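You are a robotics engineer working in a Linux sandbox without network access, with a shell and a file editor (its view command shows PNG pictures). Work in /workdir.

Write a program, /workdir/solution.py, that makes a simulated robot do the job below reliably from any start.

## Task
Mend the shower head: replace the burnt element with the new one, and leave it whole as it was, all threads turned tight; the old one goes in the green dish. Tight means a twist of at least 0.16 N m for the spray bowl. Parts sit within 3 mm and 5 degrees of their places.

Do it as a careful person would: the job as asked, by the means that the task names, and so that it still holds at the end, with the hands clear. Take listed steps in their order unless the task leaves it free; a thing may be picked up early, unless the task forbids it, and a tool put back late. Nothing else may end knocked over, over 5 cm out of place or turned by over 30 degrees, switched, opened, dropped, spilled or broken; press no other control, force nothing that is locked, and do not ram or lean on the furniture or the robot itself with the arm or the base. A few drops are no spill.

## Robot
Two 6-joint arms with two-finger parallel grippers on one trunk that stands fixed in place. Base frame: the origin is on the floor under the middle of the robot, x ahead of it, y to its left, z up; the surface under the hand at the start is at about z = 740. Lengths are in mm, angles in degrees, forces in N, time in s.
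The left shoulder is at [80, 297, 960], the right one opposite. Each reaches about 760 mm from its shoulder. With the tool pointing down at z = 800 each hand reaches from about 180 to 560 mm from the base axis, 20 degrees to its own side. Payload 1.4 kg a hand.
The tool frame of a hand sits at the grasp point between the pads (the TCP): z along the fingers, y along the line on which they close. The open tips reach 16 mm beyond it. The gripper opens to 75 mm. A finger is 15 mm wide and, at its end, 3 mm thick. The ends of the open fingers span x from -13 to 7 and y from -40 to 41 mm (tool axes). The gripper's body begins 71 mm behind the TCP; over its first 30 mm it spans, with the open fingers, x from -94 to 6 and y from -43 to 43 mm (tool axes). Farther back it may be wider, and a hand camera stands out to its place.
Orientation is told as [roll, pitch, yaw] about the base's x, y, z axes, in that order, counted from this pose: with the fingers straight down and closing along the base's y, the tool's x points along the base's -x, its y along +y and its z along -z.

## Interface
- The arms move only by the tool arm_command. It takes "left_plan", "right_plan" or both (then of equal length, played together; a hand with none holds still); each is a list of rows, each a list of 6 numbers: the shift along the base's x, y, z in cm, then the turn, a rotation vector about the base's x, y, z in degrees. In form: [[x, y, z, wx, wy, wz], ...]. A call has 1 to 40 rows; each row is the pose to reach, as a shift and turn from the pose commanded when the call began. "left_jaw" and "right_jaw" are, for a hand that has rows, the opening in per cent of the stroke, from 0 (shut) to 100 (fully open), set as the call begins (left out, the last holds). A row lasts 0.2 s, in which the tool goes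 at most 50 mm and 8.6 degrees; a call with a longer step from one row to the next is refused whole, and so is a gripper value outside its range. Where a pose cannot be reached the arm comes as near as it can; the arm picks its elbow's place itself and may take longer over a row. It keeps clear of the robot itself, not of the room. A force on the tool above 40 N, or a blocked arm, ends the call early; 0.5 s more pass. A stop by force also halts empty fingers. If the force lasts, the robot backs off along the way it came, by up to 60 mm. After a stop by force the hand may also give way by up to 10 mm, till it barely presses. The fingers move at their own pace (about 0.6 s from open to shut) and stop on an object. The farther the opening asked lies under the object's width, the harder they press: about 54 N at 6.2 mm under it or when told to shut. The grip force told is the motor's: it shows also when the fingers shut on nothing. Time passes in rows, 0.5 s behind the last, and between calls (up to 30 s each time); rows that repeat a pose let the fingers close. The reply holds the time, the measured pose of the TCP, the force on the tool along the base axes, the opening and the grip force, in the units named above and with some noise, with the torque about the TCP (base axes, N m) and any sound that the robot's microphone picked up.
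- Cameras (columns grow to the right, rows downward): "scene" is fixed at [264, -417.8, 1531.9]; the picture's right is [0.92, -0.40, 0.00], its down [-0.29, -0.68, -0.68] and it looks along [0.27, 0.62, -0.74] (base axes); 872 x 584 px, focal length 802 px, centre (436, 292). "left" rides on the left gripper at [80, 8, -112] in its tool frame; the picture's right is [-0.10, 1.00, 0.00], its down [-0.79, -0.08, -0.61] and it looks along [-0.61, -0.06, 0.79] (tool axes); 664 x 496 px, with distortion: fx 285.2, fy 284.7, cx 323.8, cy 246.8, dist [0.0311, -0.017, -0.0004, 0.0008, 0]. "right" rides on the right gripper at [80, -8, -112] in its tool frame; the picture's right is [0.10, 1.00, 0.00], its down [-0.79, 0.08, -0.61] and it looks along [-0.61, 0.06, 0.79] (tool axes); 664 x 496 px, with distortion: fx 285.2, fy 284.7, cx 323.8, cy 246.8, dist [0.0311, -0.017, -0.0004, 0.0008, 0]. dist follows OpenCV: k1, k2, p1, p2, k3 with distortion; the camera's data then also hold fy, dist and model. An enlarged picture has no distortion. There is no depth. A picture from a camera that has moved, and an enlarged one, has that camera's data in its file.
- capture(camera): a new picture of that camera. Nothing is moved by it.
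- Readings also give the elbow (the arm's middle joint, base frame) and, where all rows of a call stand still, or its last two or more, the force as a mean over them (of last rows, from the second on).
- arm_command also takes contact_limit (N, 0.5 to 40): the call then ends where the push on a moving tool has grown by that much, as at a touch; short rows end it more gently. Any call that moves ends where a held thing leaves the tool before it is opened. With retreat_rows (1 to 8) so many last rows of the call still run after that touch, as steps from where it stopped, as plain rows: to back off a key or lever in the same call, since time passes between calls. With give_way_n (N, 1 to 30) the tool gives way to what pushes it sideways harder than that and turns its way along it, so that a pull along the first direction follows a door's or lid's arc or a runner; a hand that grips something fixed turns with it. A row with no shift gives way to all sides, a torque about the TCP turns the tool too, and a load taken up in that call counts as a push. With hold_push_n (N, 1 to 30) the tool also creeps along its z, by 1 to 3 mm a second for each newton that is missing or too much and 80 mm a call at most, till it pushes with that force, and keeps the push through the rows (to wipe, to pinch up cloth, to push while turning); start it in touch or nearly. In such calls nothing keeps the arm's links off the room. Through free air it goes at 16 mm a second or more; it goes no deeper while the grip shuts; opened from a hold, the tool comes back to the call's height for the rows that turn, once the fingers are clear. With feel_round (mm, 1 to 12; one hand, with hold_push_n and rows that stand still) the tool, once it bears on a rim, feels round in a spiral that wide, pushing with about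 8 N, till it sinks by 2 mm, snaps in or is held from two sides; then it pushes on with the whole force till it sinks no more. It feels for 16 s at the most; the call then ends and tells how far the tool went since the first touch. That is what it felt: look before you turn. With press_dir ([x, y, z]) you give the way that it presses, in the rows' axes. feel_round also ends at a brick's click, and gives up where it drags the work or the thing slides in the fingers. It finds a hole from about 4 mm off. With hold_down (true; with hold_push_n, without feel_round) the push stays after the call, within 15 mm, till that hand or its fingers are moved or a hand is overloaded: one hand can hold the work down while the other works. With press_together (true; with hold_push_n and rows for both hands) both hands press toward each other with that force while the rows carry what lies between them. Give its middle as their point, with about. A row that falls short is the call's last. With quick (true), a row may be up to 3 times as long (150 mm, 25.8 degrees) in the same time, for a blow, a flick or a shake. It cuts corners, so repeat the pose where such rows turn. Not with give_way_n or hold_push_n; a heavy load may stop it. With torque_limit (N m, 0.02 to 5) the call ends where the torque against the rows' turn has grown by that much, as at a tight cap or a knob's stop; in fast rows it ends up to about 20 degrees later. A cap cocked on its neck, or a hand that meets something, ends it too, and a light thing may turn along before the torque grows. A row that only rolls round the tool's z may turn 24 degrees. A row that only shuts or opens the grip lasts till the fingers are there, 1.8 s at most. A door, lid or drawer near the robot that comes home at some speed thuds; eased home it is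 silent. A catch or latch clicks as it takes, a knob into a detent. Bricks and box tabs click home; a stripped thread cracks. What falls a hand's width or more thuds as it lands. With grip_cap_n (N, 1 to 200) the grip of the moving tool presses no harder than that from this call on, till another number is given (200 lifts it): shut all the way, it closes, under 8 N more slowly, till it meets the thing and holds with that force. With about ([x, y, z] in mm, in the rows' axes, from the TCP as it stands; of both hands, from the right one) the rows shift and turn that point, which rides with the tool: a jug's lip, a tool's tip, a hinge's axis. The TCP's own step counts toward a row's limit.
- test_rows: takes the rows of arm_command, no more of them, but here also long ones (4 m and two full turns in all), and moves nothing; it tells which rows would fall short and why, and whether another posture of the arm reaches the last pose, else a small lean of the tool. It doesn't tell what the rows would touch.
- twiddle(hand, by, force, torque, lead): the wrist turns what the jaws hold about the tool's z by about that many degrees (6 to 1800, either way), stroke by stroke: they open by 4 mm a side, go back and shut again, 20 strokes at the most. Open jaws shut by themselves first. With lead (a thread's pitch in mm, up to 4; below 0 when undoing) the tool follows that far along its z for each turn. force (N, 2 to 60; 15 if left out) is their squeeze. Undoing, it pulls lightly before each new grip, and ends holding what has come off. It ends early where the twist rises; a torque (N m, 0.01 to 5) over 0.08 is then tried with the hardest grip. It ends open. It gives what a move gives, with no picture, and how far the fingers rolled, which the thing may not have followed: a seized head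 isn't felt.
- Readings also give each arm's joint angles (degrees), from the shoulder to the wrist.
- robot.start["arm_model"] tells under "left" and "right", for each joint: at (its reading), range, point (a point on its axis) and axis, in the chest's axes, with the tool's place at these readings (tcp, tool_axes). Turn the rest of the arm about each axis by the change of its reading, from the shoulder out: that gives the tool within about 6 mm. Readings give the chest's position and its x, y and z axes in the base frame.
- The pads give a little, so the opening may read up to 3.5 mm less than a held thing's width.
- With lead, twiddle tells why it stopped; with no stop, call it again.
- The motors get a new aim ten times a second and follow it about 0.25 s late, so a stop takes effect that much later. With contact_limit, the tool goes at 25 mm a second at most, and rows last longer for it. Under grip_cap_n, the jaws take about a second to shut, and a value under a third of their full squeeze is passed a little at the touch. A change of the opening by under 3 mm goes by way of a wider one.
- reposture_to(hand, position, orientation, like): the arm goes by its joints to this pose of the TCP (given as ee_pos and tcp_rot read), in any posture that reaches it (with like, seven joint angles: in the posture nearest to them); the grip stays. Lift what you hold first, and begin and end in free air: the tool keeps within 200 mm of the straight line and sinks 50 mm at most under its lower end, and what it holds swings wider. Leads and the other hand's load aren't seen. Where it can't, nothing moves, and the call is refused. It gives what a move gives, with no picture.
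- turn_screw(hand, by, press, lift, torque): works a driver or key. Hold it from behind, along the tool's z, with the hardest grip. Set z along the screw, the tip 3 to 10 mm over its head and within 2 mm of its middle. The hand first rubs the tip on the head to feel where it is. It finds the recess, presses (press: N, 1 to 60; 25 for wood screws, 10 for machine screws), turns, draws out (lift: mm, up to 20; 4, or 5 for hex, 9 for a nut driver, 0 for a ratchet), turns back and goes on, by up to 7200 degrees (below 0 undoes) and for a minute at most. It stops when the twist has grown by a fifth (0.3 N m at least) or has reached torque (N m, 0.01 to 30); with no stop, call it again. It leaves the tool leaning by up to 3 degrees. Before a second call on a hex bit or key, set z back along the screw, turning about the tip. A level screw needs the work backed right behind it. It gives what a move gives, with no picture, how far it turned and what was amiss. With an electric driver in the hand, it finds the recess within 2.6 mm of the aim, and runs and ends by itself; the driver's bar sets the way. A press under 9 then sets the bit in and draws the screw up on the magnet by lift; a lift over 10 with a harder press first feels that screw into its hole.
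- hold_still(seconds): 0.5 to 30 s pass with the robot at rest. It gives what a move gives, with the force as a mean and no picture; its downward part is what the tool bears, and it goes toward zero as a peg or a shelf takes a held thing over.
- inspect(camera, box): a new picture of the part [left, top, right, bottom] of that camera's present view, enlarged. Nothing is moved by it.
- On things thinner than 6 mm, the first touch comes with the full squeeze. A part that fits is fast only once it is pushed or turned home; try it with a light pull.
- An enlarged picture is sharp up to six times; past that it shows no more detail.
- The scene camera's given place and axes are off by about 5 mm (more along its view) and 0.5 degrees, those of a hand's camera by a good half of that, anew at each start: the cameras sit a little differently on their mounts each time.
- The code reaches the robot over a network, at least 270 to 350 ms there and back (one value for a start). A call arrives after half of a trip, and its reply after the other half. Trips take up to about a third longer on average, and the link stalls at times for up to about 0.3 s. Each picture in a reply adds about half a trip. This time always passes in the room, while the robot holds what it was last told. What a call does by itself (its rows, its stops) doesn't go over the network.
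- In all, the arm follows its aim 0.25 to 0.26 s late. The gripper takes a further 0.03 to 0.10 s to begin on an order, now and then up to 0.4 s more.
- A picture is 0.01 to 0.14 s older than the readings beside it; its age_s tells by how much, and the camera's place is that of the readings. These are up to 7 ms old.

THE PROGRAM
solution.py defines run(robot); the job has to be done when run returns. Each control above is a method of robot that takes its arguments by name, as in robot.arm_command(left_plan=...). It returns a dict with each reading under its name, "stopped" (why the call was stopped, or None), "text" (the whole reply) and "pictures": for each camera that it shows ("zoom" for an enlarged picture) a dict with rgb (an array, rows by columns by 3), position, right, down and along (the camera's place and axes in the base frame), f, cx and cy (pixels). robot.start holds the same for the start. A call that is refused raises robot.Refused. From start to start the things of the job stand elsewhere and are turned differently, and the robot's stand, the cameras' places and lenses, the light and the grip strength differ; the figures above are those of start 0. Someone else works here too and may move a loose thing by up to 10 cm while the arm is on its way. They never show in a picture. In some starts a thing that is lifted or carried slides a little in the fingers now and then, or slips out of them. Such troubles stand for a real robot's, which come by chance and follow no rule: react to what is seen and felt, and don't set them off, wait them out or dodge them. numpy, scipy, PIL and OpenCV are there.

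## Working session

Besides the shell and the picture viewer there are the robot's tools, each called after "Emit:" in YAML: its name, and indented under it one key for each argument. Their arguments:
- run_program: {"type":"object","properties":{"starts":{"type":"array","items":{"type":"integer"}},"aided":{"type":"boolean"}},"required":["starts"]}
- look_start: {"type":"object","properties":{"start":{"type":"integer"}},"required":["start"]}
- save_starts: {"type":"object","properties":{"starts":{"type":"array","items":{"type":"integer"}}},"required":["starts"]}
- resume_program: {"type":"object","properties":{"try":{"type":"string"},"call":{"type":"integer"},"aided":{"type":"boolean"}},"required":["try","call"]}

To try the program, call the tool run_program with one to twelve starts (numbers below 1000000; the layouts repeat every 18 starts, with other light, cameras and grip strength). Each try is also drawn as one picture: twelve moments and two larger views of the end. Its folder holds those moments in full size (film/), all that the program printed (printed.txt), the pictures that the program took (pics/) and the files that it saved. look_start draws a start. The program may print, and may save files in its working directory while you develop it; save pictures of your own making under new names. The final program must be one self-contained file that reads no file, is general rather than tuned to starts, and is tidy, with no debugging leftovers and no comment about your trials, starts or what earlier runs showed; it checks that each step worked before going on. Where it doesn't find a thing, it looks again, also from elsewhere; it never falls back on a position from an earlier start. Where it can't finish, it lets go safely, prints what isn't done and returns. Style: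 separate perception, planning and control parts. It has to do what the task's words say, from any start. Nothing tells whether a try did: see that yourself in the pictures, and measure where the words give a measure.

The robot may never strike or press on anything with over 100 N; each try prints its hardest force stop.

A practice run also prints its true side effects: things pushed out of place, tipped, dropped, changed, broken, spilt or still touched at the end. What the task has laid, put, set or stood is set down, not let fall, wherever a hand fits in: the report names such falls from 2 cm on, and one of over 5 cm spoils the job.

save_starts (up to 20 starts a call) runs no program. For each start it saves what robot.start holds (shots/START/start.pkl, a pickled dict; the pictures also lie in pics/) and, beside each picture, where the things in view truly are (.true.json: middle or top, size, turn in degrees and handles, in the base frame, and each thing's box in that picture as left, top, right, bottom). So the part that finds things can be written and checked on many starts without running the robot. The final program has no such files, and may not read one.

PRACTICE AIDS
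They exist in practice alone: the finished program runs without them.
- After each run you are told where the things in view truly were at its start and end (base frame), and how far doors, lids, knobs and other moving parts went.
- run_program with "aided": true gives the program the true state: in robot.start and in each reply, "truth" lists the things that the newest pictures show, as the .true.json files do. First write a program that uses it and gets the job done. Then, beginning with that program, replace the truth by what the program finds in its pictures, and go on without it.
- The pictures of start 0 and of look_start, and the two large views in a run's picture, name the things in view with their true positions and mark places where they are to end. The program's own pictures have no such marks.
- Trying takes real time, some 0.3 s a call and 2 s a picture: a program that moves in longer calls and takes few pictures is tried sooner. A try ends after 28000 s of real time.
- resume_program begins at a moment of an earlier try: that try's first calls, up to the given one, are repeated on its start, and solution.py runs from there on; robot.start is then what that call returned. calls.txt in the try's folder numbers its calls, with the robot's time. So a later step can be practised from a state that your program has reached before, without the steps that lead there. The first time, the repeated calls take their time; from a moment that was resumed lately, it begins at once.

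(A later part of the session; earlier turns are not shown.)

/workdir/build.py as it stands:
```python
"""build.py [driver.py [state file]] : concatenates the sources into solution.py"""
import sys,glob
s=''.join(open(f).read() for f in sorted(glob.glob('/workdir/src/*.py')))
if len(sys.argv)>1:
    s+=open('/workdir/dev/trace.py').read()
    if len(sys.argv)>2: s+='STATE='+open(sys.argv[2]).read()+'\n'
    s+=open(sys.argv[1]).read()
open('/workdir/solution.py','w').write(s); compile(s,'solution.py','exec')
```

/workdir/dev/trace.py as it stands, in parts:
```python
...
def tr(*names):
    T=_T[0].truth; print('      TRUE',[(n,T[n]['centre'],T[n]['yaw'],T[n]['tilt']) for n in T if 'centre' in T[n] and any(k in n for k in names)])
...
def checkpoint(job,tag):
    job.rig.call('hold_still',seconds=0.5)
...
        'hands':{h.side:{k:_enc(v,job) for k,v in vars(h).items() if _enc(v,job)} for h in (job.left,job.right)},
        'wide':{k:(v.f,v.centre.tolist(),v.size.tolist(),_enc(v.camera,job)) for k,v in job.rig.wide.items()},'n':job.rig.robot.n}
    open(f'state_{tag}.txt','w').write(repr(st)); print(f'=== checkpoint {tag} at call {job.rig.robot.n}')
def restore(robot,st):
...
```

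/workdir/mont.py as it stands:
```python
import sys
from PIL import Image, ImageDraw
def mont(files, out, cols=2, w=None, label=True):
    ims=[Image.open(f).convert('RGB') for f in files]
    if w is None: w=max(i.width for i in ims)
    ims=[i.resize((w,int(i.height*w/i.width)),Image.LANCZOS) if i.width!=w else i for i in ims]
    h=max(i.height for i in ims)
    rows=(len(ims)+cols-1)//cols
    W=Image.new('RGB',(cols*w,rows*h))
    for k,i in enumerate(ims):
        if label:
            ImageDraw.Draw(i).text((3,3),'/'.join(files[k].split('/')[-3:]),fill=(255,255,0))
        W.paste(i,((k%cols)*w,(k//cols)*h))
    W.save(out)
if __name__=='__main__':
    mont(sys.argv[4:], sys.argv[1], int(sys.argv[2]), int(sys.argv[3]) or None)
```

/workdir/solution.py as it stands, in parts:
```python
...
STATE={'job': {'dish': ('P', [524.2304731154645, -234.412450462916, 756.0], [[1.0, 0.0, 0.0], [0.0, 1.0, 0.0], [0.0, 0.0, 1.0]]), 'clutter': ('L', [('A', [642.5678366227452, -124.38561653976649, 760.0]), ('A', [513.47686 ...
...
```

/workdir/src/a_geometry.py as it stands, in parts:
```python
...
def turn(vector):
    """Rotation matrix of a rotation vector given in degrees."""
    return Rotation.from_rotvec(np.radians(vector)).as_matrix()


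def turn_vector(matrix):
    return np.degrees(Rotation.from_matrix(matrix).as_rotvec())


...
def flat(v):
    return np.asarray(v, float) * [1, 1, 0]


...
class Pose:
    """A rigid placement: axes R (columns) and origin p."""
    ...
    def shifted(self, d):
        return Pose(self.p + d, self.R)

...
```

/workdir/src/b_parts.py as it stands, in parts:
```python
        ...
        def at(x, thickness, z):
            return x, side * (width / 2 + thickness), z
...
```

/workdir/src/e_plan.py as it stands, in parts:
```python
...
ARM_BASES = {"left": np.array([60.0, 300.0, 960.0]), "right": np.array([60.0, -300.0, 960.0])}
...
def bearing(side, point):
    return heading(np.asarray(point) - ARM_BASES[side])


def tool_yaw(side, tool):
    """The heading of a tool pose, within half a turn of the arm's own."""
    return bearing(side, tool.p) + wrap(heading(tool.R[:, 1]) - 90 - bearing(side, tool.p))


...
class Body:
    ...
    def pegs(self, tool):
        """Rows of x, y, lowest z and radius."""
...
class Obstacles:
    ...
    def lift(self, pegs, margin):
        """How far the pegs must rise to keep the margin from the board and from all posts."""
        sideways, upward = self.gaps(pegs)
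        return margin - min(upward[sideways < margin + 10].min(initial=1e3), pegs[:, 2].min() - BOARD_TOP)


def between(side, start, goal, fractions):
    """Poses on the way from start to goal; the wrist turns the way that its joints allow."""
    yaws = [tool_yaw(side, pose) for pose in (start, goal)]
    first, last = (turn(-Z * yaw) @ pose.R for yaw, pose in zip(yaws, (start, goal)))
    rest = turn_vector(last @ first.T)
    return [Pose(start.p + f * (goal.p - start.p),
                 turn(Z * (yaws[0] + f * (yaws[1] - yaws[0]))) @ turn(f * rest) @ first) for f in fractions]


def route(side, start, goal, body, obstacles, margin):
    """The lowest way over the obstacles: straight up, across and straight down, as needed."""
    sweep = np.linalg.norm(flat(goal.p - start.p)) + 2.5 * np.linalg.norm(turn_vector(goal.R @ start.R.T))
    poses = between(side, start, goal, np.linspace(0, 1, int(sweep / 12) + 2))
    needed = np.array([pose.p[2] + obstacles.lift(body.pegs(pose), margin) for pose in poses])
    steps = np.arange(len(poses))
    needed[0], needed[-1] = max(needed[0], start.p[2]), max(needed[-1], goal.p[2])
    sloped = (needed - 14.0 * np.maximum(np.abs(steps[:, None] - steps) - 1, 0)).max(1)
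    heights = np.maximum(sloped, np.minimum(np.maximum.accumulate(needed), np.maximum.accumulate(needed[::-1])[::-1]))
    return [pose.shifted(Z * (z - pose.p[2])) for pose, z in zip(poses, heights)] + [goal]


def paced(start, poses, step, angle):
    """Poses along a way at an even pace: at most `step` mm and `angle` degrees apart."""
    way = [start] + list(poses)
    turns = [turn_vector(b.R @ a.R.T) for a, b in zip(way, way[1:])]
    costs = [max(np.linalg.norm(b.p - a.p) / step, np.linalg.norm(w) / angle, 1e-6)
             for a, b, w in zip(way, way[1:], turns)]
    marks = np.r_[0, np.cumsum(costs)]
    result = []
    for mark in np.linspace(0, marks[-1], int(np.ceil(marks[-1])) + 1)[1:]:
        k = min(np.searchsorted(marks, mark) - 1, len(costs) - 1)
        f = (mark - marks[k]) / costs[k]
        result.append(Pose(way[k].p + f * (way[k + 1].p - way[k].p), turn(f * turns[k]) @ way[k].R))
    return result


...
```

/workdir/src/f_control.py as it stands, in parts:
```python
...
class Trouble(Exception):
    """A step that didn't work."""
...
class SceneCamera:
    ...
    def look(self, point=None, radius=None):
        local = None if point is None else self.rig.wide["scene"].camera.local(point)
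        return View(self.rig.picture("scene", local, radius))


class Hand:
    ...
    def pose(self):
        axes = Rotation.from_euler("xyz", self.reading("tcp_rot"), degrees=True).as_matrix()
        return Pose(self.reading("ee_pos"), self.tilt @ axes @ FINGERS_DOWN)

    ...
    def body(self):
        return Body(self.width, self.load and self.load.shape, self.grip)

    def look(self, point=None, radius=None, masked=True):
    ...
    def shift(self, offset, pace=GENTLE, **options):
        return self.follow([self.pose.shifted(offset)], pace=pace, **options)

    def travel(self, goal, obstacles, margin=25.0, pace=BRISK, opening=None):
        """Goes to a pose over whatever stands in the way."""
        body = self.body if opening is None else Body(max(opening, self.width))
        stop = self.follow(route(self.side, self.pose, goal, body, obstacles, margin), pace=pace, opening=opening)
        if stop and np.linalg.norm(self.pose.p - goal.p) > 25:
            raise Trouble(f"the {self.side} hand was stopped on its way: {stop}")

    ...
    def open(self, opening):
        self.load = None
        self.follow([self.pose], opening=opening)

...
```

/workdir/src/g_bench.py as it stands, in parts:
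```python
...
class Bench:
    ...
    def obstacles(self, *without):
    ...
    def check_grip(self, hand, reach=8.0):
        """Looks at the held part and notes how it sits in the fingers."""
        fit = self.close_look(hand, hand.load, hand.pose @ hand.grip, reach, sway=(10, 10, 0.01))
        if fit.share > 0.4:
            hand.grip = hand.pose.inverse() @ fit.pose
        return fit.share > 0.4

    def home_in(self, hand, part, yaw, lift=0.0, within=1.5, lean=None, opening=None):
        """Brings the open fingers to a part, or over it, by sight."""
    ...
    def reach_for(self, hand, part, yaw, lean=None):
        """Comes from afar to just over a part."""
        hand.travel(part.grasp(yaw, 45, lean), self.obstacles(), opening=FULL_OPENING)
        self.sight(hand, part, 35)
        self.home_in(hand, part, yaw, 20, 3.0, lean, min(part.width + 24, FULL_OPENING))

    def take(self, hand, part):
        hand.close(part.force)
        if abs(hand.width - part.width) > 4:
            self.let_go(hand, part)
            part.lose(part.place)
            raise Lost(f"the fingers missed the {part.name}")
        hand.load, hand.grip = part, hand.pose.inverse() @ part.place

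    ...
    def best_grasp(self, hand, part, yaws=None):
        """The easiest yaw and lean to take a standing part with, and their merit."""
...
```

```bash
cd /workdir && cat src/g_bench.py src/h_job.py
```

```text
# ======================================================================================
# Handling: finding, taking and putting down parts
# ======================================================================================

class Part:
    """A part: its shape, how it is held, and where it was last seen."""

    def __init__(self, name, shape, hold=0.0, width=0.0, lean=30.0, force=40.0, colour=None):
        self.name, self.shape, self.colour = name, shape, colour
        self.hold, self.width, self.lean, self.force = hold, width, lean, force
        self.place, self.missing = None, False

    def lose(self, last_place):
        self.place, self.missing = last_place, True

    def grasp(self, yaw, lift=0.0, lean=None):
        return grasp_pose(self.place.at(Z * self.hold) + Z * lift, yaw, self.lean if lean is None else lean)


class Bench:
    """Both hands and what they know of the work board."""

    def __init__(self, robot):
        self.rig = Rig(robot)
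        self.left, self.right = Hand(self.rig, "left"), Hand(self.rig, "right")
        self.scene = SceneCamera(self.rig)
        self.housing = Part("housing", HOUSING)
        self.bowl = Part("spray bowl", BOWL, hold=69.5, width=33, lean=32, colour=is_blue)
        self.chamber = Part("chamber", CHAMBER, hold=46, width=53, force=30)
        self.burnt = Part("burnt element", ELEMENT, hold=43.5, width=31, force=45)
        self.new = Part("new element", ELEMENT, hold=43.5, width=31, lean=54, force=45, colour=is_red)
        self.parts = [self.bowl, self.chamber, self.burnt, self.new]
        self.dish = None
        self.clutter = []

    def obstacles(self, *without):
        posts = [(*point[:2], BOARD_TOP + 12, 28) for point in self.clutter]
        housing = self.housing.place
        if housing:
            posts += [(*housing.p[:2], BOARD_TOP + RIM, 53), (*housing.p[:2], BOARD_TOP + 31, 74),
                      (*housing.at(X * 95)[:2], BOARD_TOP + 33, 32)]
        else:
            posts += [(*WORK_AREA.mean(0), BOARD_TOP + 115, 600)]
        if self.dish:
            posts += [(*self.dish.at([x, y, 0])[:2], BOARD_TOP + 22, 34) for x in (-28, 28) for y in (-28, 28)]
        for part in self.parts:
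            if part.place and part not in (*without, self.left.load, self.right.load):
                droop = part.shape.radius * np.hypot(*part.place.axis[:2])
                posts += [(*(part.place.at(Z * h) + Z * droop), part.shape.radius) for h in (0, part.shape.height)]
        return Obstacles(posts, housing)

    def rest(self, hand):
        outward = 1 if hand is self.left else -1
        hand.tilt = np.eye(3)
        hand.travel(Pose([165, 500 * outward, 960], attitude(60 * outward, 5)), self.obstacles(), 30,
                    opening=FULL_OPENING)

    def views(self):
        """Cameras to search with, from one place after another."""
        yield self.scene
        for hand, y in ((self.left, 130), (self.right, -90), (self.left, 340), (self.left, 0)):
            if hand.load is None:
                target = np.array([500.0, y, BOARD_TOP])
                yaw = bearing(hand.side, target)
                hand.travel(Pose(target + turn(Z * yaw) @ [-130, 0, 190], attitude(yaw, 0)), self.obstacles(), 30,
                            opening=FULL_OPENING)
                yield hand
                self.rest(hand)
        yield self.scene

    def find_shower_head(self):
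        for camera in self.views():
            wide = camera.look()
            for knob in patches(wide, is_blue, BOARD_TOP + 102, 120)[:3]:
                guess = Pose([*knob[:2], BOARD_TOP + BOWL_SEAT])
                view = camera.look(guess.at(Z * 20), 125)
                fit = locate(view, BOWL, guess, 45)
                if fit.share < 0.4:
                    continue
                bowl = at_height(view, fit.pose, BOWL, guess.p[2] + BOWL.height / 2)
                handle = find_handle(view, fit.pose)
                if handle is not None:
                    self.bowl.place = Pose(bowl.p)
                    self.housing.place = Pose(bowl.p - Z * BOWL_SEAT, turn(Z * handle))
                    self.chamber.place = self.housing.place.shifted(Z * FLOOR)
                    self.burnt.place = self.housing.place.shifted(Z * ELEMENT_SEAT)
                    self.note_surroundings(wide)
                    return
        raise Trouble("the shower head isn't to be seen")

    def note_surroundings(self, wide):
        low, high = BOARD_SPAN + [[30, 30], [-30, -30]]
        wood = patches(wide, is_wood, BOARD_TOP + 8, 400)
        on_board = [self.housing.place.local(point)[:2] for point in wood]
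        self.clutter = [point for point, at in zip(wood, on_board) if np.all((at > low) & (at < high))]
        for point in patches(wide, is_green, BOARD_TOP + 16, 1500)[:1]:
            self.dish = find_dish(wide, point, 45).pose
        for point in patches(wide, is_red, BOARD_TOP + 38, 80)[:1]:
            self.new.place = Pose([*point[:2], BOARD_TOP])

    def close_look(self, hand, part, guess, reach, **options):
        """Fits a part's shape in an enlarged picture of the place where it should be."""
        view = hand.look(guess.at(Z * part.shape.height * 0.55), 1.3 * max(part.shape.radius, 26) + reach)
        if hand.load is part:
            guess = hand.pose @ hand.grip
        fit = locate(view, part.shape, guess, reach, **options)
        return fit_nozzles(view, fit.pose) if part is self.bowl else fit

    def sight(self, hand, part, reach=8.0):
        """Looks closely at a part near its last place and notes where it is."""
        fit = self.close_look(hand, part, part.place, reach)
        if fit.share < 0.4:
            part.lose(part.place)
            raise Lost(f"the {part.name} isn't where it was")
        part.place = fit.pose
        if part is not self.new and angle_between(fit.pose.axis, Z) < 8:
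            part.place, = hand.level(fit.pose)
        return part.place

    def check_grip(self, hand, reach=8.0):
        """Looks at the held part and notes how it sits in the fingers."""
        fit = self.close_look(hand, hand.load, hand.pose @ hand.grip, reach, sway=(10, 10, 0.01))
        if fit.share > 0.4:
            hand.grip = hand.pose.inverse() @ fit.pose
        return fit.share > 0.4

    def home_in(self, hand, part, yaw, lift=0.0, within=1.5, lean=None, opening=None):
        """Brings the open fingers to a part, or over it, by sight."""
        for attempt in range(5):
            goal = part.grasp(yaw, lift, lean)
            if attempt and np.linalg.norm(goal.p - hand.pose.p) < within + 0.2 * attempt:
                return
            hand.hop(goal, opening=opening)
            self.sight(hand, part)

    def reach_for(self, hand, part, yaw, lean=None):
        """Comes from afar to just over a part."""
        hand.travel(part.grasp(yaw, 45, lean), self.obstacles(), opening=FULL_OPENING)
        self.sight(hand, part, 35)
        self.home_in(hand, part, yaw, 20, 3.0, lean, min(part.width + 24, FULL_OPENING))

    def take(self, hand, part):
        hand.close(part.force)
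        if abs(hand.width - part.width) > 4:
            self.let_go(hand, part)
            part.lose(part.place)
            raise Lost(f"the fingers missed the {part.name}")
        hand.load, hand.grip = part, hand.pose.inverse() @ part.place

    def let_go(self, hand, part, lift=30.0):
        hand.open(min(part.width + 24, FULL_OPENING))
        hand.shift(Z * lift, STEADY)

    def best_grasp(self, hand, part, yaws=None):
        """The easiest yaw and lean to take a standing part with, and their merit."""
        body, obstacles = Body(part.width + 24), self.obstacles(part, *self.inside(part))
        ahead = bearing(hand.side, part.place.p)
        options = itertools.product(yaws_around(hand.side, part.place.p) if yaws is None else yaws,
                                    np.arange(part.lean, 55, 6))
        return max((ease(hand.side, [part.grasp(yaw, lift, lean) for lift in (0, 55)], body, obstacles)
                    - abs(yaw - ahead) / 200 - (lean - part.lean) / 40, yaw, lean) for yaw, lean in options)

    def inside(self, part):
        """The parts that stand within another."""
        return [other for other in self.parts if other.place and other.shape.radius < part.shape.radius
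                and np.linalg.norm(flat(other.place.p - part.place.p)) < part.shape.radius]

    def fetch(self, hand, part, yaws=None):
        """Takes hold of a part that stands somewhere."""
        if hand.load is not part:
            _, yaw, lean = self.best_grasp(hand, part, yaws)
            self.reach_for(hand, part, yaw, lean)
            self.home_in(hand, part, yaw, lean=lean)
            self.take(hand, part)

    def parking_place(self, hand, part):
        """A free spot on the board, out of the way of the work at the housing."""
        obstacles, best = self.obstacles(part), (-np.inf, None)
        for x, y in itertools.product(np.arange(-40, 161, 20), np.arange(-280, 281, 20)):
            spot = self.housing.place.at([x, y, 0]) * [1, 1, 0] + Z * BOARD_TOP
            room = obstacles.clearance(load_pegs(part.shape, Pose(spot)))
            tool = grasp_pose(spot + Z * part.hold, bearing(hand.side, spot), part.lean)
            merit = (min(room - 55, 0) + min(np.hypot(x, y) - part.shape.radius - 175, 0) - np.hypot(x, y) / 20
                     + min(joint_margin(hand.side, tool) - 35, 0)
                     + min(obstacles.clearance(hand.body.pegs(tool)) - 30, 0))
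            best = max(best, (merit, spot), key=lambda item: item[0])
        return best[1]

    def put_down(self, hand, spot):
        """Stands the held part on the board and lets go."""
        part, yaw = hand.load, bearing(hand.side, spot)
        hand.travel(hand.upright_at(spot + Z * 16, yaw), self.obstacles(), 14, STEADY)
        self.check_grip(hand)
        hand.follow([hand.upright_at(spot + Z * 10, yaw)], pace=GENTLE)
        hand.press(3, 3.0)
        part.place = hand.pose @ hand.grip
        self.let_go(hand, part)
        self.sight(hand, part, 10)


# ======================================================================================
# The job
# ======================================================================================

STROKE = 120.0
FULL_THREAD = 360 * THREAD_LENGTH / THREAD_PITCH


class Job(Bench):
    def prepare(self):
        for hand in (self.right, self.left):
            self.rest(hand)
        self.find_shower_head()
        for hand in (self.left, self.right):
            hand.calibrate()

    def stroke_yaws(self):
        """The yaws, from first to last in the undoing sense, over which the hand turns the bowl."""
        yaws = yaws_around("left", self.housing.place.p)
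        margins = np.array([joint_margin("left", self.bowl.grasp(yaw, 10)) for yaw in yaws])
        count = int(STROKE / 5) + 1
        first = int(np.argmax([margins[k:k + count].min() for k in range(len(yaws) - count + 1)]))
        return np.linspace(yaws[first], yaws[first] + STROKE, 5)

    def rehearse(self, yaws):
        """Swings the open hand round the knob; returns the commands that keep it truly centred."""
        hand, way = self.left, []
        self.home_in(hand, self.bowl, yaws[0], 14, 3.0)
        aim = hand.pose
        for k, yaw in enumerate(yaws):
            if k:
                arc = [aim.turned(turn(Z * a), aim.at(PAD)) for a in np.linspace(0, yaw - yaws[k - 1], 7)]
                hand.follow(arc, origin=aim)
                aim = arc[-1]
                self.sight(hand, self.bowl, 10)
            wanted = self.bowl.grasp(yaw, 14)
            way.append(Pose(aim.p + wanted.p - hand.pose.p, wanted.R @ hand.pose.R.T @ aim.R))
        return way

    def swing_back(self, way):
        """Lets go of the knob and swings the hand, lifted clear, to the start of a way."""
        hand = self.left
        self.bowl.place = hand.pose @ hand.grip
        hand.open(self.bowl.width + 24)
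        yaw = tool_yaw(hand.side, way[0])
        lifted = hand.pose.shifted(Z * 22)
        arc = [lifted.turned(turn(Z * a), lifted.at(PAD)) for a in np.linspace(0, yaw - hand.yaw, 20)]
        hand.hop(self.bowl.grasp(yaw, 12), [lifted], arc, pace=(8.0, BRISK[1]))
        self.sight(hand, self.bowl, 10)

    def watch(self):
        """Brings the right camera to where it sees the side of the housing."""
        place = self.housing.place
        yaw = bearing("right", place.p)
        eye = Pose(place.p + turn(Z * yaw) @ [-350, 0, 290], attitude(yaw, 36) @ self.right.eye.R)
        self.right.travel(eye @ self.right.eye.inverse(), self.obstacles(), opening=0)
        self.watched = place

    def see_joint(self, height, reach=10.0):
        """The housing and the bowl, expected at a height over it, as the right camera sees both."""
        hand = self.right
        view = hand.look(self.watched.at(Z * (height + 60) / 2), (height + 60) / 2 + 25 + reach)
        bowl = fit_nozzles(view, locate(view, BOWL, Pose(self.watched.p + Z * height), reach).pose)
        if bowl.share < 0.4:
            raise Trouble("the right camera can't make out the bowl")
        guess = self.watched if reach <= 15 else Pose(bowl.pose.at(-Z * height), bowl.pose.R)
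        housing = locate(view, HOUSING_SIDE, guess, 12, [(BOWL, bowl.pose)], sway=(5, 1, 0.01))
        self.watched, bowl = hand.level(housing.pose, bowl.pose)
        return self.watched, bowl

    def unscrew_bowl(self):
        hand, bowl = self.left, self.bowl
        self.watch()
        self.see_joint(BOWL_SEAT, 45)
        self.yaws = self.stroke_yaws()
        self.reach_for(hand, bowl, self.yaws[-1])
        self.tightening = self.rehearse(self.yaws[::-1])
        self.undoing = self.rehearse(self.yaws)
        checkpoint(self, "rehearsed")
        self.undo_strokes()

    def undo_strokes(self):
        hand, bowl = self.left, self.bowl
        turned = 0.0
        hand.grip = hand.pose.inverse() @ bowl.place
        self.swing_back(self.undoing)
        while turned < FULL_THREAD + 4 * STROKE:
            self.home_in(hand, bowl, self.yaws[0])
            spin = bowl.place.yaw
            self.take(hand, bowl)
            hand.turn_along(self.undoing, 1.0, THREAD_PITCH * STROKE / 360)
            tr("bowl", "housing")
            if turned + STROKE > FULL_THREAD:
                checkpoint(self, "last")
                hand.shift(Z * 18)
                housing, lifted = self.see_joint(BOWL_SEAT + THREAD_LENGTH + 10, 14)
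                tr("bowl", "housing"); print("gap", housing.local(lifted.p))
                if housing.local(lifted.p)[2] > BOWL_SEAT + THREAD_LENGTH + 4:
                    return
                hand.shift(-Z * 18)
            self.swing_back(self.undoing)
            turned += STROKE + wrap(bowl.place.yaw - spin - STROKE)
            print("turned", turned)
        raise Trouble("the spray bowl doesn't come off")

    def park_bowl(self):
        hand = self.left
        hand.follow([hand.upright_at((hand.pose @ hand.grip).p + Z * 40, bearing(hand.side, hand.pose.p))])
        self.put_down(hand, self.parking_place(hand, self.bowl))

    def park_chamber(self):
        hand = self.left
        self.rest(self.right)
        self.fetch(hand, self.chamber)
        tr("chamber", "housing")
        hand.shift(Z * 66)
        tr("chamber", "housing")
        self.put_down(hand, self.parking_place(hand, self.chamber))

    def brace(self, hand):
        """Holds the housing down with the shut fingers laid on its rim."""
        yaw = bearing(hand.side, self.housing.place.p)
        axes = attitude(yaw, 50, 90 if hand is self.right else -90)

        def over_rim(lift):
            tip = self.housing.place.at(Z * (RIM + lift)) - 38 * turn(Z * yaw) @ X
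            return Pose(tip - axes @ Z * FINGERTIP, axes)
        hand.travel(over_rim(60), self.obstacles(), opening=0)
        for lift, reach in ((22, 30), (6, 8)):
            self.sight(hand, self.housing, reach)
            hand.hop(over_rim(lift), pace=STEADY)
        hand.press(15, 3.0, hold_down=True)

    def pull_burnt(self):
        burnt = self.burnt
        hand, helper = (self.left, self.right) if self.housing.place.p[1] > 120 else (self.right, self.left)
        self.rest(hand)
        self.brace(helper)
        tr("housing")
        apart = bearing(helper.side, burnt.place.p) + np.arange(80, 131, 5) * (1 if hand is self.right else -1)
        self.fetch(hand, burnt, apart)
        hand.shift(Z * 45)
        tr("burnt", "housing")
        helper.shift(Z * 30, STEADY)
        self.rest(helper)

    def discard_burnt(self):
        hand = self.left if self.left.load else self.right
        for _ in range(4):
            hand.travel(hand.upright_at(self.dish.p + Z * 50, bearing(hand.side, self.dish.p)), self.obstacles(), 18)
            aimed = self.dish
            fit = find_dish(hand.look(), self.dish.p, 120)
            print("dish", fit.pose.p, fit.share)
            self.dish = fit.pose
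            if np.linalg.norm(self.dish.p - aimed.p) < 15:
                break
        hand.follow([hand.upright_at(self.dish.p + Z * 12, bearing(hand.side, self.dish.p))])
        hand.press(2, 3.0)
        tr("burnt", "dish")
        self.let_go(hand, self.burnt, 50)
        hand.look()
        tr("burnt", "dish")
        self.burnt.place = None
        self.rest(hand)
```

```bash
cd /workdir && cat dev/trace.py dev/x1.py dev/pv.py; ls runs shots/0
```

```text
# ---------------- development only ----------------
import pickle as _pk, base64 as _b64, time as _tm
from PIL import Image as _Im
np.set_printoptions(precision=1,suppress=True,linewidth=200)
class Tracer:
    def __init__(s,robot):
        s._r=robot; s.start=robot.start; s.Refused=robot.Refused; s.n=0; s.truth={}; s.job=None; s.t=0
    def __getattr__(s,name):
        def f(**kw):
            r=getattr(s._r,name)(**kw); s.n+=1; _T[0]=s
            t=r.get('truth')
            if t: s.truth={o['name']:o for o in (t['things'] if isinstance(t,dict) else t)}
            if 'time' in r and name not in('capture','inspect'):
                s.t=r['time']
                h=kw.get('hand') or ('left' if 'left_plan' in kw or 'right_plan' not in kw else 'right')
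                plan=kw.get(h+'_plan'); o={k:v for k,v in kw.items() if not k.endswith('_plan')}
                ex=[l for l in r['text'].split('\n') if not l.startswith(("left joints","right joints",'left_','right_','time','chest'))]
                print(f"[{s.n}] t={r['time']} {name[:4]} {h} {len(plan) if plan else ''} {np.array(plan[-1])*[10,10,10,1,1,1] if plan else ''} {o or ''} -> p={r[h+'_ee_pos']} r={r[h+'_tcp_rot']} F={r[h+'_wrist_force']} Tz={r[h+'_torque'][2]} w={r[h+'_width']} g={r[h+'_grasp_force']} {ex or ''}")
            else: print(f"[{s.n}] {name} {kw}")
            return r
        return f
_T=[None]; _cnt=[0]
def tr(*names):
    T=_T[0].truth; print('      TRUE',[(n,T[n]['centre'],T[n]['yaw'],T[n]['tilt']) for n in T if 'centre' in T[n] and any(k in n for k in names)])
def _name(shape):
    return next((k for k,v in globals().items() if v is shape and k.isupper()),'shape')
def _draw(view,shape,pose,others,tag):
    im=view.rgb.copy()
    p,px,n,sg=visible_edges(view,shape,pose,others)
    if len(p):
        o,c=nearest_edges(view,px,n,sg,2.5)
        for u,oo,cc in zip(px,o,c): cv2.circle(im,tuple(np.round(u*16).astype(int).tolist()),12,(0,255,0) if abs(oo)<1.2 and cc>.05 else (255,0,255),-1,cv2.LINE_AA,4)
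    _cnt[0]+=1
    _Im.fromarray(im).save(f'fit{_T[0].n:03d}_{_cnt[0]:03d}_{tag}.jpg',quality=85)
_locate=locate
def locate(view,shape,guess,reach,others=(),**kw):
    f=_locate(view,shape,guess,reach,others,**kw)
    print(f"      fit {_name(shape)} p={f.pose.p} d={f.pose.p-guess.p} tilt={f.pose.axis*57.3} yaw={f.pose.yaw:.1f} share={f.share:.2f} n={f.count:.0f}")
    if DRAW: _draw(view,shape,f.pose,others,_name(shape))
    return f
_noz=fit_nozzles
def fit_nozzles(view,pose):
    f=_noz(view,pose)
    print(f"      dots p={f.pose.p} tilt={f.pose.axis[:2]*57.3} yaw={f.pose.yaw:.1f} share={f.share:.2f} n={f.count:.0f}")
    return f
DRAW=True
_SH={k:v for k,v in globals().items() if isinstance(v,Shape)}
def _enc(o,job):
    if isinstance(o,Pose): return ('P',o.p.tolist(),o.R.tolist())
    if isinstance(o,np.ndarray): return ('A',o.tolist())
    if isinstance(o,Part): return ('part',(job.parts+[job.housing]).index(o))
    if isinstance(o,(list,tuple)): return ('L',[_enc(x,job) for x in o])
    if isinstance(o,(bool,str,type(None))): return ('V',o)
    if isinstance(o,(int,float,np.number)): return ('V',float(o))
    return None
def _dec(e,job):
    return {'P':lambda:Pose(e[1],e[2]),'A':lambda:np.array(e[1]),'part':lambda:(job.parts+[job.housing])[e[1]],'L':lambda:[_dec(x,job) for x in e[1]],'V':lambda:e[1]}[e[0]]()
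def checkpoint(job,tag):
    job.rig.call('hold_still',seconds=0.5)
    st={'job':{k:_enc(v,job) for k,v in vars(job).items() if k not in('parts','bowl','chamber','burnt','new','housing') and _enc(v,job)},
        'places':[_enc(p.place,job) for p in job.parts+[job.housing]],
        'hands':{h.side:{k:_enc(v,job) for k,v in vars(h).items() if _enc(v,job)} for h in (job.left,job.right)},
        'wide':{k:(v.f,v.centre.tolist(),v.size.tolist(),_enc(v.camera,job)) for k,v in job.rig.wide.items()},'n':job.rig.robot.n}
    open(f'state_{tag}.txt','w').write(repr(st)); print(f'=== checkpoint {tag} at call {job.rig.robot.n}')
def restore(robot,st):
    job=Job.__new__(Job); R=Tracer(robot); R.n=st['n']; _T[0]=R
    def rig_init(s,robot):
        s.robot=robot; s.readings=dict(robot.start); s.wide={}
        for k,(f,c,sz,cam) in st['wide'].items():
            v=View.__new__(View); v.f,v.centre,v.size,v.camera=f,np.array(c),np.array(sz),_dec(cam,None); s.wide[k]=v
    Rig.__init__=rig_init; job.__init__(R)
    for k,e in st['job'].items(): setattr(job,k,_dec(e,job))
    for p,e in zip(job.parts+[job.housing],st['places']): p.place=_dec(e,job)
    for h in (job.left,job.right):
        for k,e in st['hands'][h.side].items(): setattr(h,k,_dec(e,job))
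    return job
def run(robot):
    j=restore(robot,STATE); L=j.left
    j.chamber.place=j.housing.place.shifted(Z*FLOOR); j.burnt.place=j.housing.place.shifted(Z*ELEMENT_SEAT)
    j.park_bowl(); tr('bowl','housing')
    j.park_chamber(); tr('chamber','housing')
    checkpoint(j,'open')
    j.pull_burnt()
    checkpoint(j,'pulled')
    j.discard_burnt()
    checkpoint(j,'discarded')
    _,yaw,lean=j.best_grasp(L,j.new)
    j.reach_for(L,j.new,yaw,lean)
    L.look(j.new.place.at(Z*8),25)
    checkpoint(j,'atnew')
    j.home_in(L,j.new,yaw,lean=lean)
    L.look(j.new.place.at(Z*8),25); tr('new')
    j.take(L,j.new); L.shift(Z*25); j.check_grip(L); tr('new')
    L.look((L.pose@L.grip).at(Z*8),25)
    checkpoint(j,'holding')
import json, pickle, glob, time, sys, os
from PIL import Image
for _f in ('a_geometry','b_models','b_parts','c_view','d_find'): exec(open(f'/workdir/src/{_f}.py').read())
np.set_printoptions(precision=2,suppress=True,linewidth=170)
def loadpic(f):
    c=json.load(open(f.replace('.png','.json')))
    for k in ('position','right','down','along','dist'):
        if k in c: c[k]=np.array(c[k],float)
    c['rgb']=np.array(Image.open(f).convert('RGB'))
    return c
def overlay(view,items,others=(),im=None):
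    im=view.rgb.copy() if im is None else im
    for shape,pose in items:
        p,px,n,sg=visible_edges(view,shape,pose,others)
        if not len(p): continue
        o,c=nearest_edges(view,px,n,sg,2.5)
        for u,oo,cc in zip(px,o,c):
            cv2.circle(im,tuple(np.round(u*16).astype(int).tolist()),14,(0,255,0) if abs(oo)<1.2 and cc>.05 else (255,0,255),-1,cv2.LINE_AA,4)
    return im
def sheet(ims,out='/workdir/pics/m.png',cols=3,w=600):
    ims=[cv2.resize(i,(w,int(i.shape[0]*w/i.shape[1])),interpolation=cv2.INTER_AREA) for i in ims]
    h=max(i.shape[0] for i in ims); rows=(len(ims)+cols-1)//cols
    W=np.zeros((rows*h,cols*w,3),np.uint8)
    for k,i in enumerate(ims): W[(k//cols)*h:(k//cols)*h+i.shape[0],(k%cols)*w:(k%cols+1)*w]=i
    Image.fromarray(W).save(out)
def tool_of(r,h='left'):
    return Pose(r[h+'_ee_pos'],Rotation.from_euler('xyz',r[h+'_tcp_rot'],degrees=True).as_matrix()@FINGERS_DOWN)
def shot(k): return pickle.load(open(f'/workdir/shots/{k}/start.pkl','rb'))
def logof(run):
    return {e[0]:e for e in pickle.load(open(f'/workdir/runs/{run}/log.pkl','rb'))}
runs:
002_start0
003_start15
004_start15
005_start15
006_start15
007_start15
008_start15
009_start15
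010_start15
011_start15
012_start15
013_start14
014_start14
015_start14
016_start14
017_start14
018_start14
019_start14
020_start14
021_start14

shots/0:
pics
start.pkl
```

```bash
cd /workdir && ls runs/021_start14 runs/021_start14/film | head -80; tail -n 25 runs/021_start14/printed.txt | cut -c1-420; cat shots/14/pics/000_scene.true.json | head -c 3500
```

```text
runs/021_start14:
calls.txt
film
film.png
fit138_001_BOWL.jpg
fit143_002_BOWL.jpg
fit146_003_CHAMBER.jpg
fit148_004_CHAMBER.jpg
fit150_005_CHAMBER.jpg
fit152_006_CHAMBER.jpg
fit154_007_CHAMBER.jpg
fit158_008_CHAMBER.jpg
fit163_009_CHAMBER.jpg
fit167_010_HOUSING.jpg
fit169_011_HOUSING.jpg
fit173_012_ELEMENT.jpg
fit175_013_ELEMENT.jpg
fit177_014_ELEMENT.jpg
fit193_015_ELEMENT.jpg
pics
printed.txt
solution.py
state_discarded.txt
state_open.txt
state_pulled.txt

runs/021_start14/film:
00_74s.png
01_97s.png
02_109s.png
03_132s.png
04_149s.png
05_182s.png
06_202s.png
07_245s.png
08_276s.png
09_333s.png
10_375s.png
11_433s.png
      TRUE [('burnt element', [519.0, -225.0, 784.0], -131.0, 2), ('green dish', [526.0, -225.0, 763.0], -90.0, 0)]
[187] t=421.5 arm_ right 2 [0. 0. 0. 0. 0. 0.] {'right_jaw': 73.33333333333333} -> p=[514.9, -227.5, 797.9] r=[-2.1, -32.5, 9.7] F=[0.4, -0.7, 1.4] Tz=0.03 w=54.7 g=0.0 
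[188] t=423.4 arm_ right 5 [ 0.  0. 50.  0.  0.  0.]  -> p=[517.8, -225.9, 844.9] r=[-2.1, -33.1, 9.9] F=[-0.1, -0.8, -1.4] Tz=0.03 w=54.7 g=0.0 
[189] capture {'camera': 'right'}
      TRUE [('burnt element', [503.0, -201.0, 772.0], -129.0, 90), ('green dish', [525.0, -225.0, 763.0], -90.0, 0)]
[190] t=428.6 arm_ right 19 [-352.4 -274.1  115.1   14.6   26.   -67.8] {'right_jaw': 100.0} -> p=[164.1, -502.7, 962.7] r=[-0.7, -5.5, -61.1] F=[-0.9, 2.9, -1.6] Tz=-0.06 w=75.0 g=0.1 
[191] t=430.0 hold left   {'seconds': 0.5} -> p=[163.7, 503.9, 955.0] r=[1.4, -5.7, 60.2] F=[0.2, -0.2, -0.7] Tz=0.02 w=75.0 g=0.1 
=== checkpoint discarded at call 191
[192] t=431.9 arm_ left 25 [ 266.3 -598.2 -109.8    5.1  -55.6 -100.5] {'left_jaw': 100.0} -> p=[189.2, 434.6, 856.9] r=[1.3, -9.7, 47.3] F=[0.4, 1.3, -0.7] Tz=-0.08 w=75.0 g=0.1 ["left hand out of reach, approached as far as the arm can: row 5 (row 5: the arm would meet the robot's body; short by 17.0 mm and 3.0 degrees)"]
[193] inspect {'camera': 'left', 'box': [0, 0, 664, 496]}
      fit ELEMENT p=[ 431.7 -127.6  729.4] d=[ -2.7 -28.7 -22.6] tilt=[ 0.   0.  57.3] yaw=0.0 share=0.00 n=0
Traceback (most recent call last):
  File "solution.py", line 1333, in run
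    j.reach_for(L,j.new,yaw,lean)
    ~~~~~~~~~~~^^^^^^^^^^^^^^^^^^
  File "solution.py", line 1017, in reach_for
    self.sight(hand, part, 35)
    ~~~~~~~~~~^^^^^^^^^^^^^^^^
  File "solution.py", line 992, in sight
    raise Lost(f"the {part.name} isn't where it was")
<run_path>.Lost: the new element isn't where it was
{"time_s": 0.0, "things": [{"name": "new element", "centre": [433.0, -92.0, 776.0], "size": [32.0, 32.0, 49.0], "yaw": 23.0, "tilt": 0, "foot_top_z": [752.0, 801.0], "box": [423, 407, 452, 454]}, {"name": "spray bowl", "centre": [525.0, 40.0, 824.0], "size": [112.0, 112.0, 72.0], "yaw": -90.0, "tilt": 0, "foot_top_z": [788.0, 860.0], "box": [407, 280, 496, 365]}, {"name": "scrap dish", "top": [525.0, -225.0, 756.0], "size": [104.0, 104.0], "yaw": -90.0}, {"name": "green dish", "centre": [525.0, -225.0, 763.0], "size": [110.0, 110.0, 22.0], "yaw": -90.0, "tilt": 0, "foot_top_z": [752.0, 774.0], "box": [510, 438, 646, 549]}, {"name": "shower housing", "centre": [556.0, 40.0, 774.0], "size": [104.0, 167.0, 45.0], "yaw": -90.0, "tilt": 0, "foot_top_z": [752.0, 797.0], "box": [410, 315, 531, 379]}, {"name": "shower work board", "centre": [585.0, 40.0, 761.0], "size": [720.0, 340.0, 42.0], "yaw": -90.0, "tilt": 0, "foot_top_z": [740.0, 782.0], "box": [278, 204, 801, 584]}]}
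```

View /workdir/start0/pics/000_scene.png

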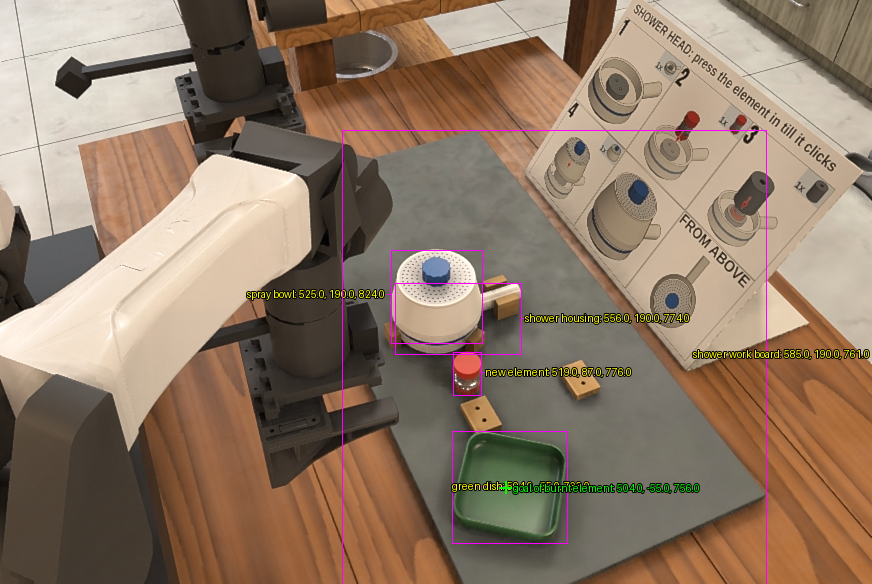

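```bash
cd /workdir && python - <<'E'
import re
p='src/e_plan.py'; s=open(p).read()
old=s[s.index('def between('):s.index('def paced(')]
new='''def between(side, start, goal, fractions):
    """Poses on the way from start to goal, swinging round the arm's base."""
    base = ARM_BASES[side]
    polar = np.array([[bearing(side, pose.p), np.linalg.norm(flat(pose.p - base)), pose.p[2] - base[2],
                       tool_yaw(side, pose)] for pose in (start, goal)])
    first, last = (turn(-Z * yaw) @ pose.R for yaw, pose in zip(polar[:, 3], (start, goal)))
    rest = turn_vector(last @ first.T)
    poses = []
    for f in fractions:
        angle, radius, height, yaw = polar[0] + f * (polar[1] - polar[0])
        poses.append(Pose(base + turn(Z * angle) @ [radius, 0, height], turn(Z * yaw) @ turn(f * rest) @ first))
    return poses


def route(side, start, goal, body, obstacles, margin):
    """A low way over the obstacles: straight up, across and straight down, as needed."""
    sweep = np.linalg.norm(flat(goal.p - start.p)) + 2.5 * np.linalg.norm(turn_vector(goal.R @ start.R.T))
    poses = between(side, start, goal, np.linspace(0, 1, int(sweep / 12) + 2))
    needed = np.array([pose.p[2] + max(obstacles.lift(body.pegs(pose), margin), 0) for pose in poses])
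    steps = np.arange(len(poses))
    sloped = (needed - 14.0 * np.maximum(np.abs(steps[:, None] - steps) - 1, 0)).max(1)
    heights = np.maximum(sloped, np.minimum(np.maximum.accumulate(needed), np.maximum.accumulate(needed[::-1])[::-1]))
    return [pose.shifted(Z * (z - pose.p[2])) for pose, z in zip(poses, heights)] + [goal]


'''
s=s.replace(old,new); open(p,'w').write(s)
p='src/f_control.py'; s=open(p).read()
s=s.replace('''        if stop and np.linalg.norm(self.pose.p - goal.p) > 25:
            raise Trouble(f"the {self.side} hand was stopped on its way: {stop}")''','''        if np.linalg.norm(self.pose.p - goal.p) > 30:
            raise Trouble(f"the {self.side} hand didn't get to its goal ({stop or 'out of reach'})")''')
open(p,'w').write(s)
E
cat > dev/x1.py <<'E'
def run(robot):
    j=restore(robot,STATE); L=j.left
    _,yaw,lean=j.best_grasp(L,j.new); print(yaw,lean)
    j.reach_for(L,j.new,yaw,lean)
    L.look(j.new.place.at(Z*8),25)
    checkpoint(j,'atnew')
    j.home_in(L,j.new,yaw,lean=lean)
    L.look(j.new.place.at(Z*8),25); tr('new')
    j.take(L,j.new); L.shift(Z*25); j.check_grip(L); tr('new')
    L.look((L.pose@L.grip).at(Z*8),25)
    L.look()
    checkpoint(j,'holding')
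E
python build.py dev/x1.py runs/021_start14/state_discarded.txt
```

```text
(no output)
```

Emit:
resume_program:
  try: "021_start14"
  call: 191
  aided: true

```text
start 14: the program ran to its end; ended at 455 s after 15 calls; force stops 0; side effects: shower element is still touched; picture: runs/022_start14/film.png
truly, at the start (base frame, mm): new element middle [433.0, -92.0, 776.0], turned 23.0 degrees; spray bowl middle [525.0, 40.0, 824.0], turned -90.0 degrees; scrap dish top [525.0, -225.0, 756.0], turned -90.0 degrees; green dish middle [525.0, -225.0, 763.0], turned -90.0 degrees; shower housing middle [556.0, 40.0, 774.0], turned -90.0 degrees; shower work board middle [585.0, 40.0, 761.0], turned -90.0 degrees
truly, at the end (base frame, mm): heating chamber middle [478.0, 171.0, 780.0], turned -69.0 degrees; new element middle [434.0, -92.0, 797.0], turned 23.0 degrees; spray bowl middle [629.0, 232.0, 788.0], turned 111.0 degrees; burnt element middle [512.0, -219.0, 778.0], turned -132.0 degrees; scrap dish top [526.0, -225.0, 756.0], turned -90.0 degrees; shower housing middle [556.0, 41.0, 774.0], turned -90.0 degrees; green dish middle [526.0, -225.0, 763.0], turned -90.0 degrees; shower work board middle [585.0, 40.0, 761.0], turned -90.0 degrees
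-46.81694695149407 54
[192] t=435.6 arm_ left 29 [ 266.4 -597.7 -110.4    5.   -55.7 -100.5] {'left_jaw': 100.0} -> p=[428.4, -95.1, 844.8] r=[0.7, -52.9, -47.6] F=[-2.7, 2.6, 0.9] Tz=-0.01 w=74.9 g=0.0 
[193] inspect {'camera': 'left', 'box': [134, 0, 498, 272]}
      fit ELEMENT p=[ 430.8 -100.4  760. ] d=[-3.6 -1.4  8. ] tilt=[ 0.   3.  57.2] yaw=-0.0 share=0.78 n=160
[194] t=440.3 arm_ left 8 [ -2.7   1.9 -16.4  -1.1  -0.4   0.2] {'left_jaw': 73.33333333333333} -> p=[424.7, -92.4, 830.1] r=[0.7, -54.5, -47.5] F=[0.5, 0.2, 1.5] Tz=-0.01 w=54.7 g=0.2 
[195] inspect {'camera': 'left', 'box': [207, 68, 426, 232]}
      fit ELEMENT p=[ 429.4 -100.2  760.1] d=[-1.4  0.2  0.1] tilt=[ 0.3  3.  57.2] yaw=-0.0 share=0.92 n=311
[196] inspect {'camera': 'left', 'box': [243, 63, 376, 162]}
[197] t=443.3 hold left   {'seconds': 0.5} -> p=[424.5, -92.3, 829.7] r=[0.7, -54.5, -47.5] F=[0.2, -0.6, 2.3] Tz=-0.01 w=54.7 g=0.0 
=== checkpoint atnew at call 197
[198] t=445.8 arm_ left 8 [  0.7  -0.8 -21.4   0.1   0.6   0.1]  -> p=[424.9, -91.7, 807.0] r=[0.3, -53.6, -46.9] F=[-2.8, 3.2, 0.7] Tz=0.0 w=54.7 g=0.1 
[199] inspect {'camera': 'left', 'box': [209, 115, 427, 278]}
      fit ELEMENT p=[430.8 -98.9 760. ] d=[ 1.4  1.3 -0.1] tilt=[ 0.1  3.  57.2] yaw=-0.0 share=0.87 n=292
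[200] inspect {'camera': 'left', 'box': [251, 110, 381, 208]}
      TRUE [('new element', [433.0, -92.0, 776.0], 23.0, 0)]
[201] t=449.5 arm_ left 2 [0. 0. 0. 0. 0. 0.] {'grip_cap_n': 45.0, 'left_jaw': 0.0} -> p=[425.8, -92.4, 807.4] r=[0.3, -53.8, -46.9] F=[-1.8, 2.9, 1.1] Tz=0.04 w=30.9 g=44.2 
[202] t=451.6 arm_ left 6 [ 0.  0. 25.  0.  0.  0.]  -> p=[425.7, -92.5, 829.4] r=[0.3, -54.1, -47.0] F=[-0.6, 0.3, -2.8] Tz=-0.01 w=30.9 g=44.2 
[203] inspect {'camera': 'left', 'box': [210, 112, 431, 277]}
      fit ELEMENT p=[430.7 -99.2 782. ] d=[-0.5 -0.2 -0. ] tilt=[-0.1  2.9 57.2] yaw=-0.1 share=0.90 n=227
      TRUE [('new element', [434.0, -92.0, 797.0], 23.0, 0)]
[204] inspect {'camera': 'left', 'box': [249, 109, 381, 207]}
[205] capture {'camera': 'left'}
[206] t=455.0 hold left   {'seconds': 0.5} -> p=[425.7, -92.6, 829.7] r=[0.3, -54.1, -46.9] F=[0.5, -0.9, -1.8] Tz=-0.01 w=30.9 g=44.2 
=== checkpoint holding at call 206
```

```bash
cd /workdir && ls runs/022_start14/pics | tail -20; cd runs/022_start14; python ../../mont.py ../../pics/m.png 3 600 $(ls pics/*zoom.png | tail -7) $(ls pics/*left.png | tail -1) $(ls fit203*)
```

```text
235_zoom.json
235_zoom.png
237_zoom.json
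237_zoom.png
238_zoom.json
238_zoom.png
242_zoom.json
242_zoom.png
243_zoom.json
243_zoom.png
246_zoom.json
246_zoom.png
247_zoom.json
247_zoom.png
248_left.json
248_left.png
```

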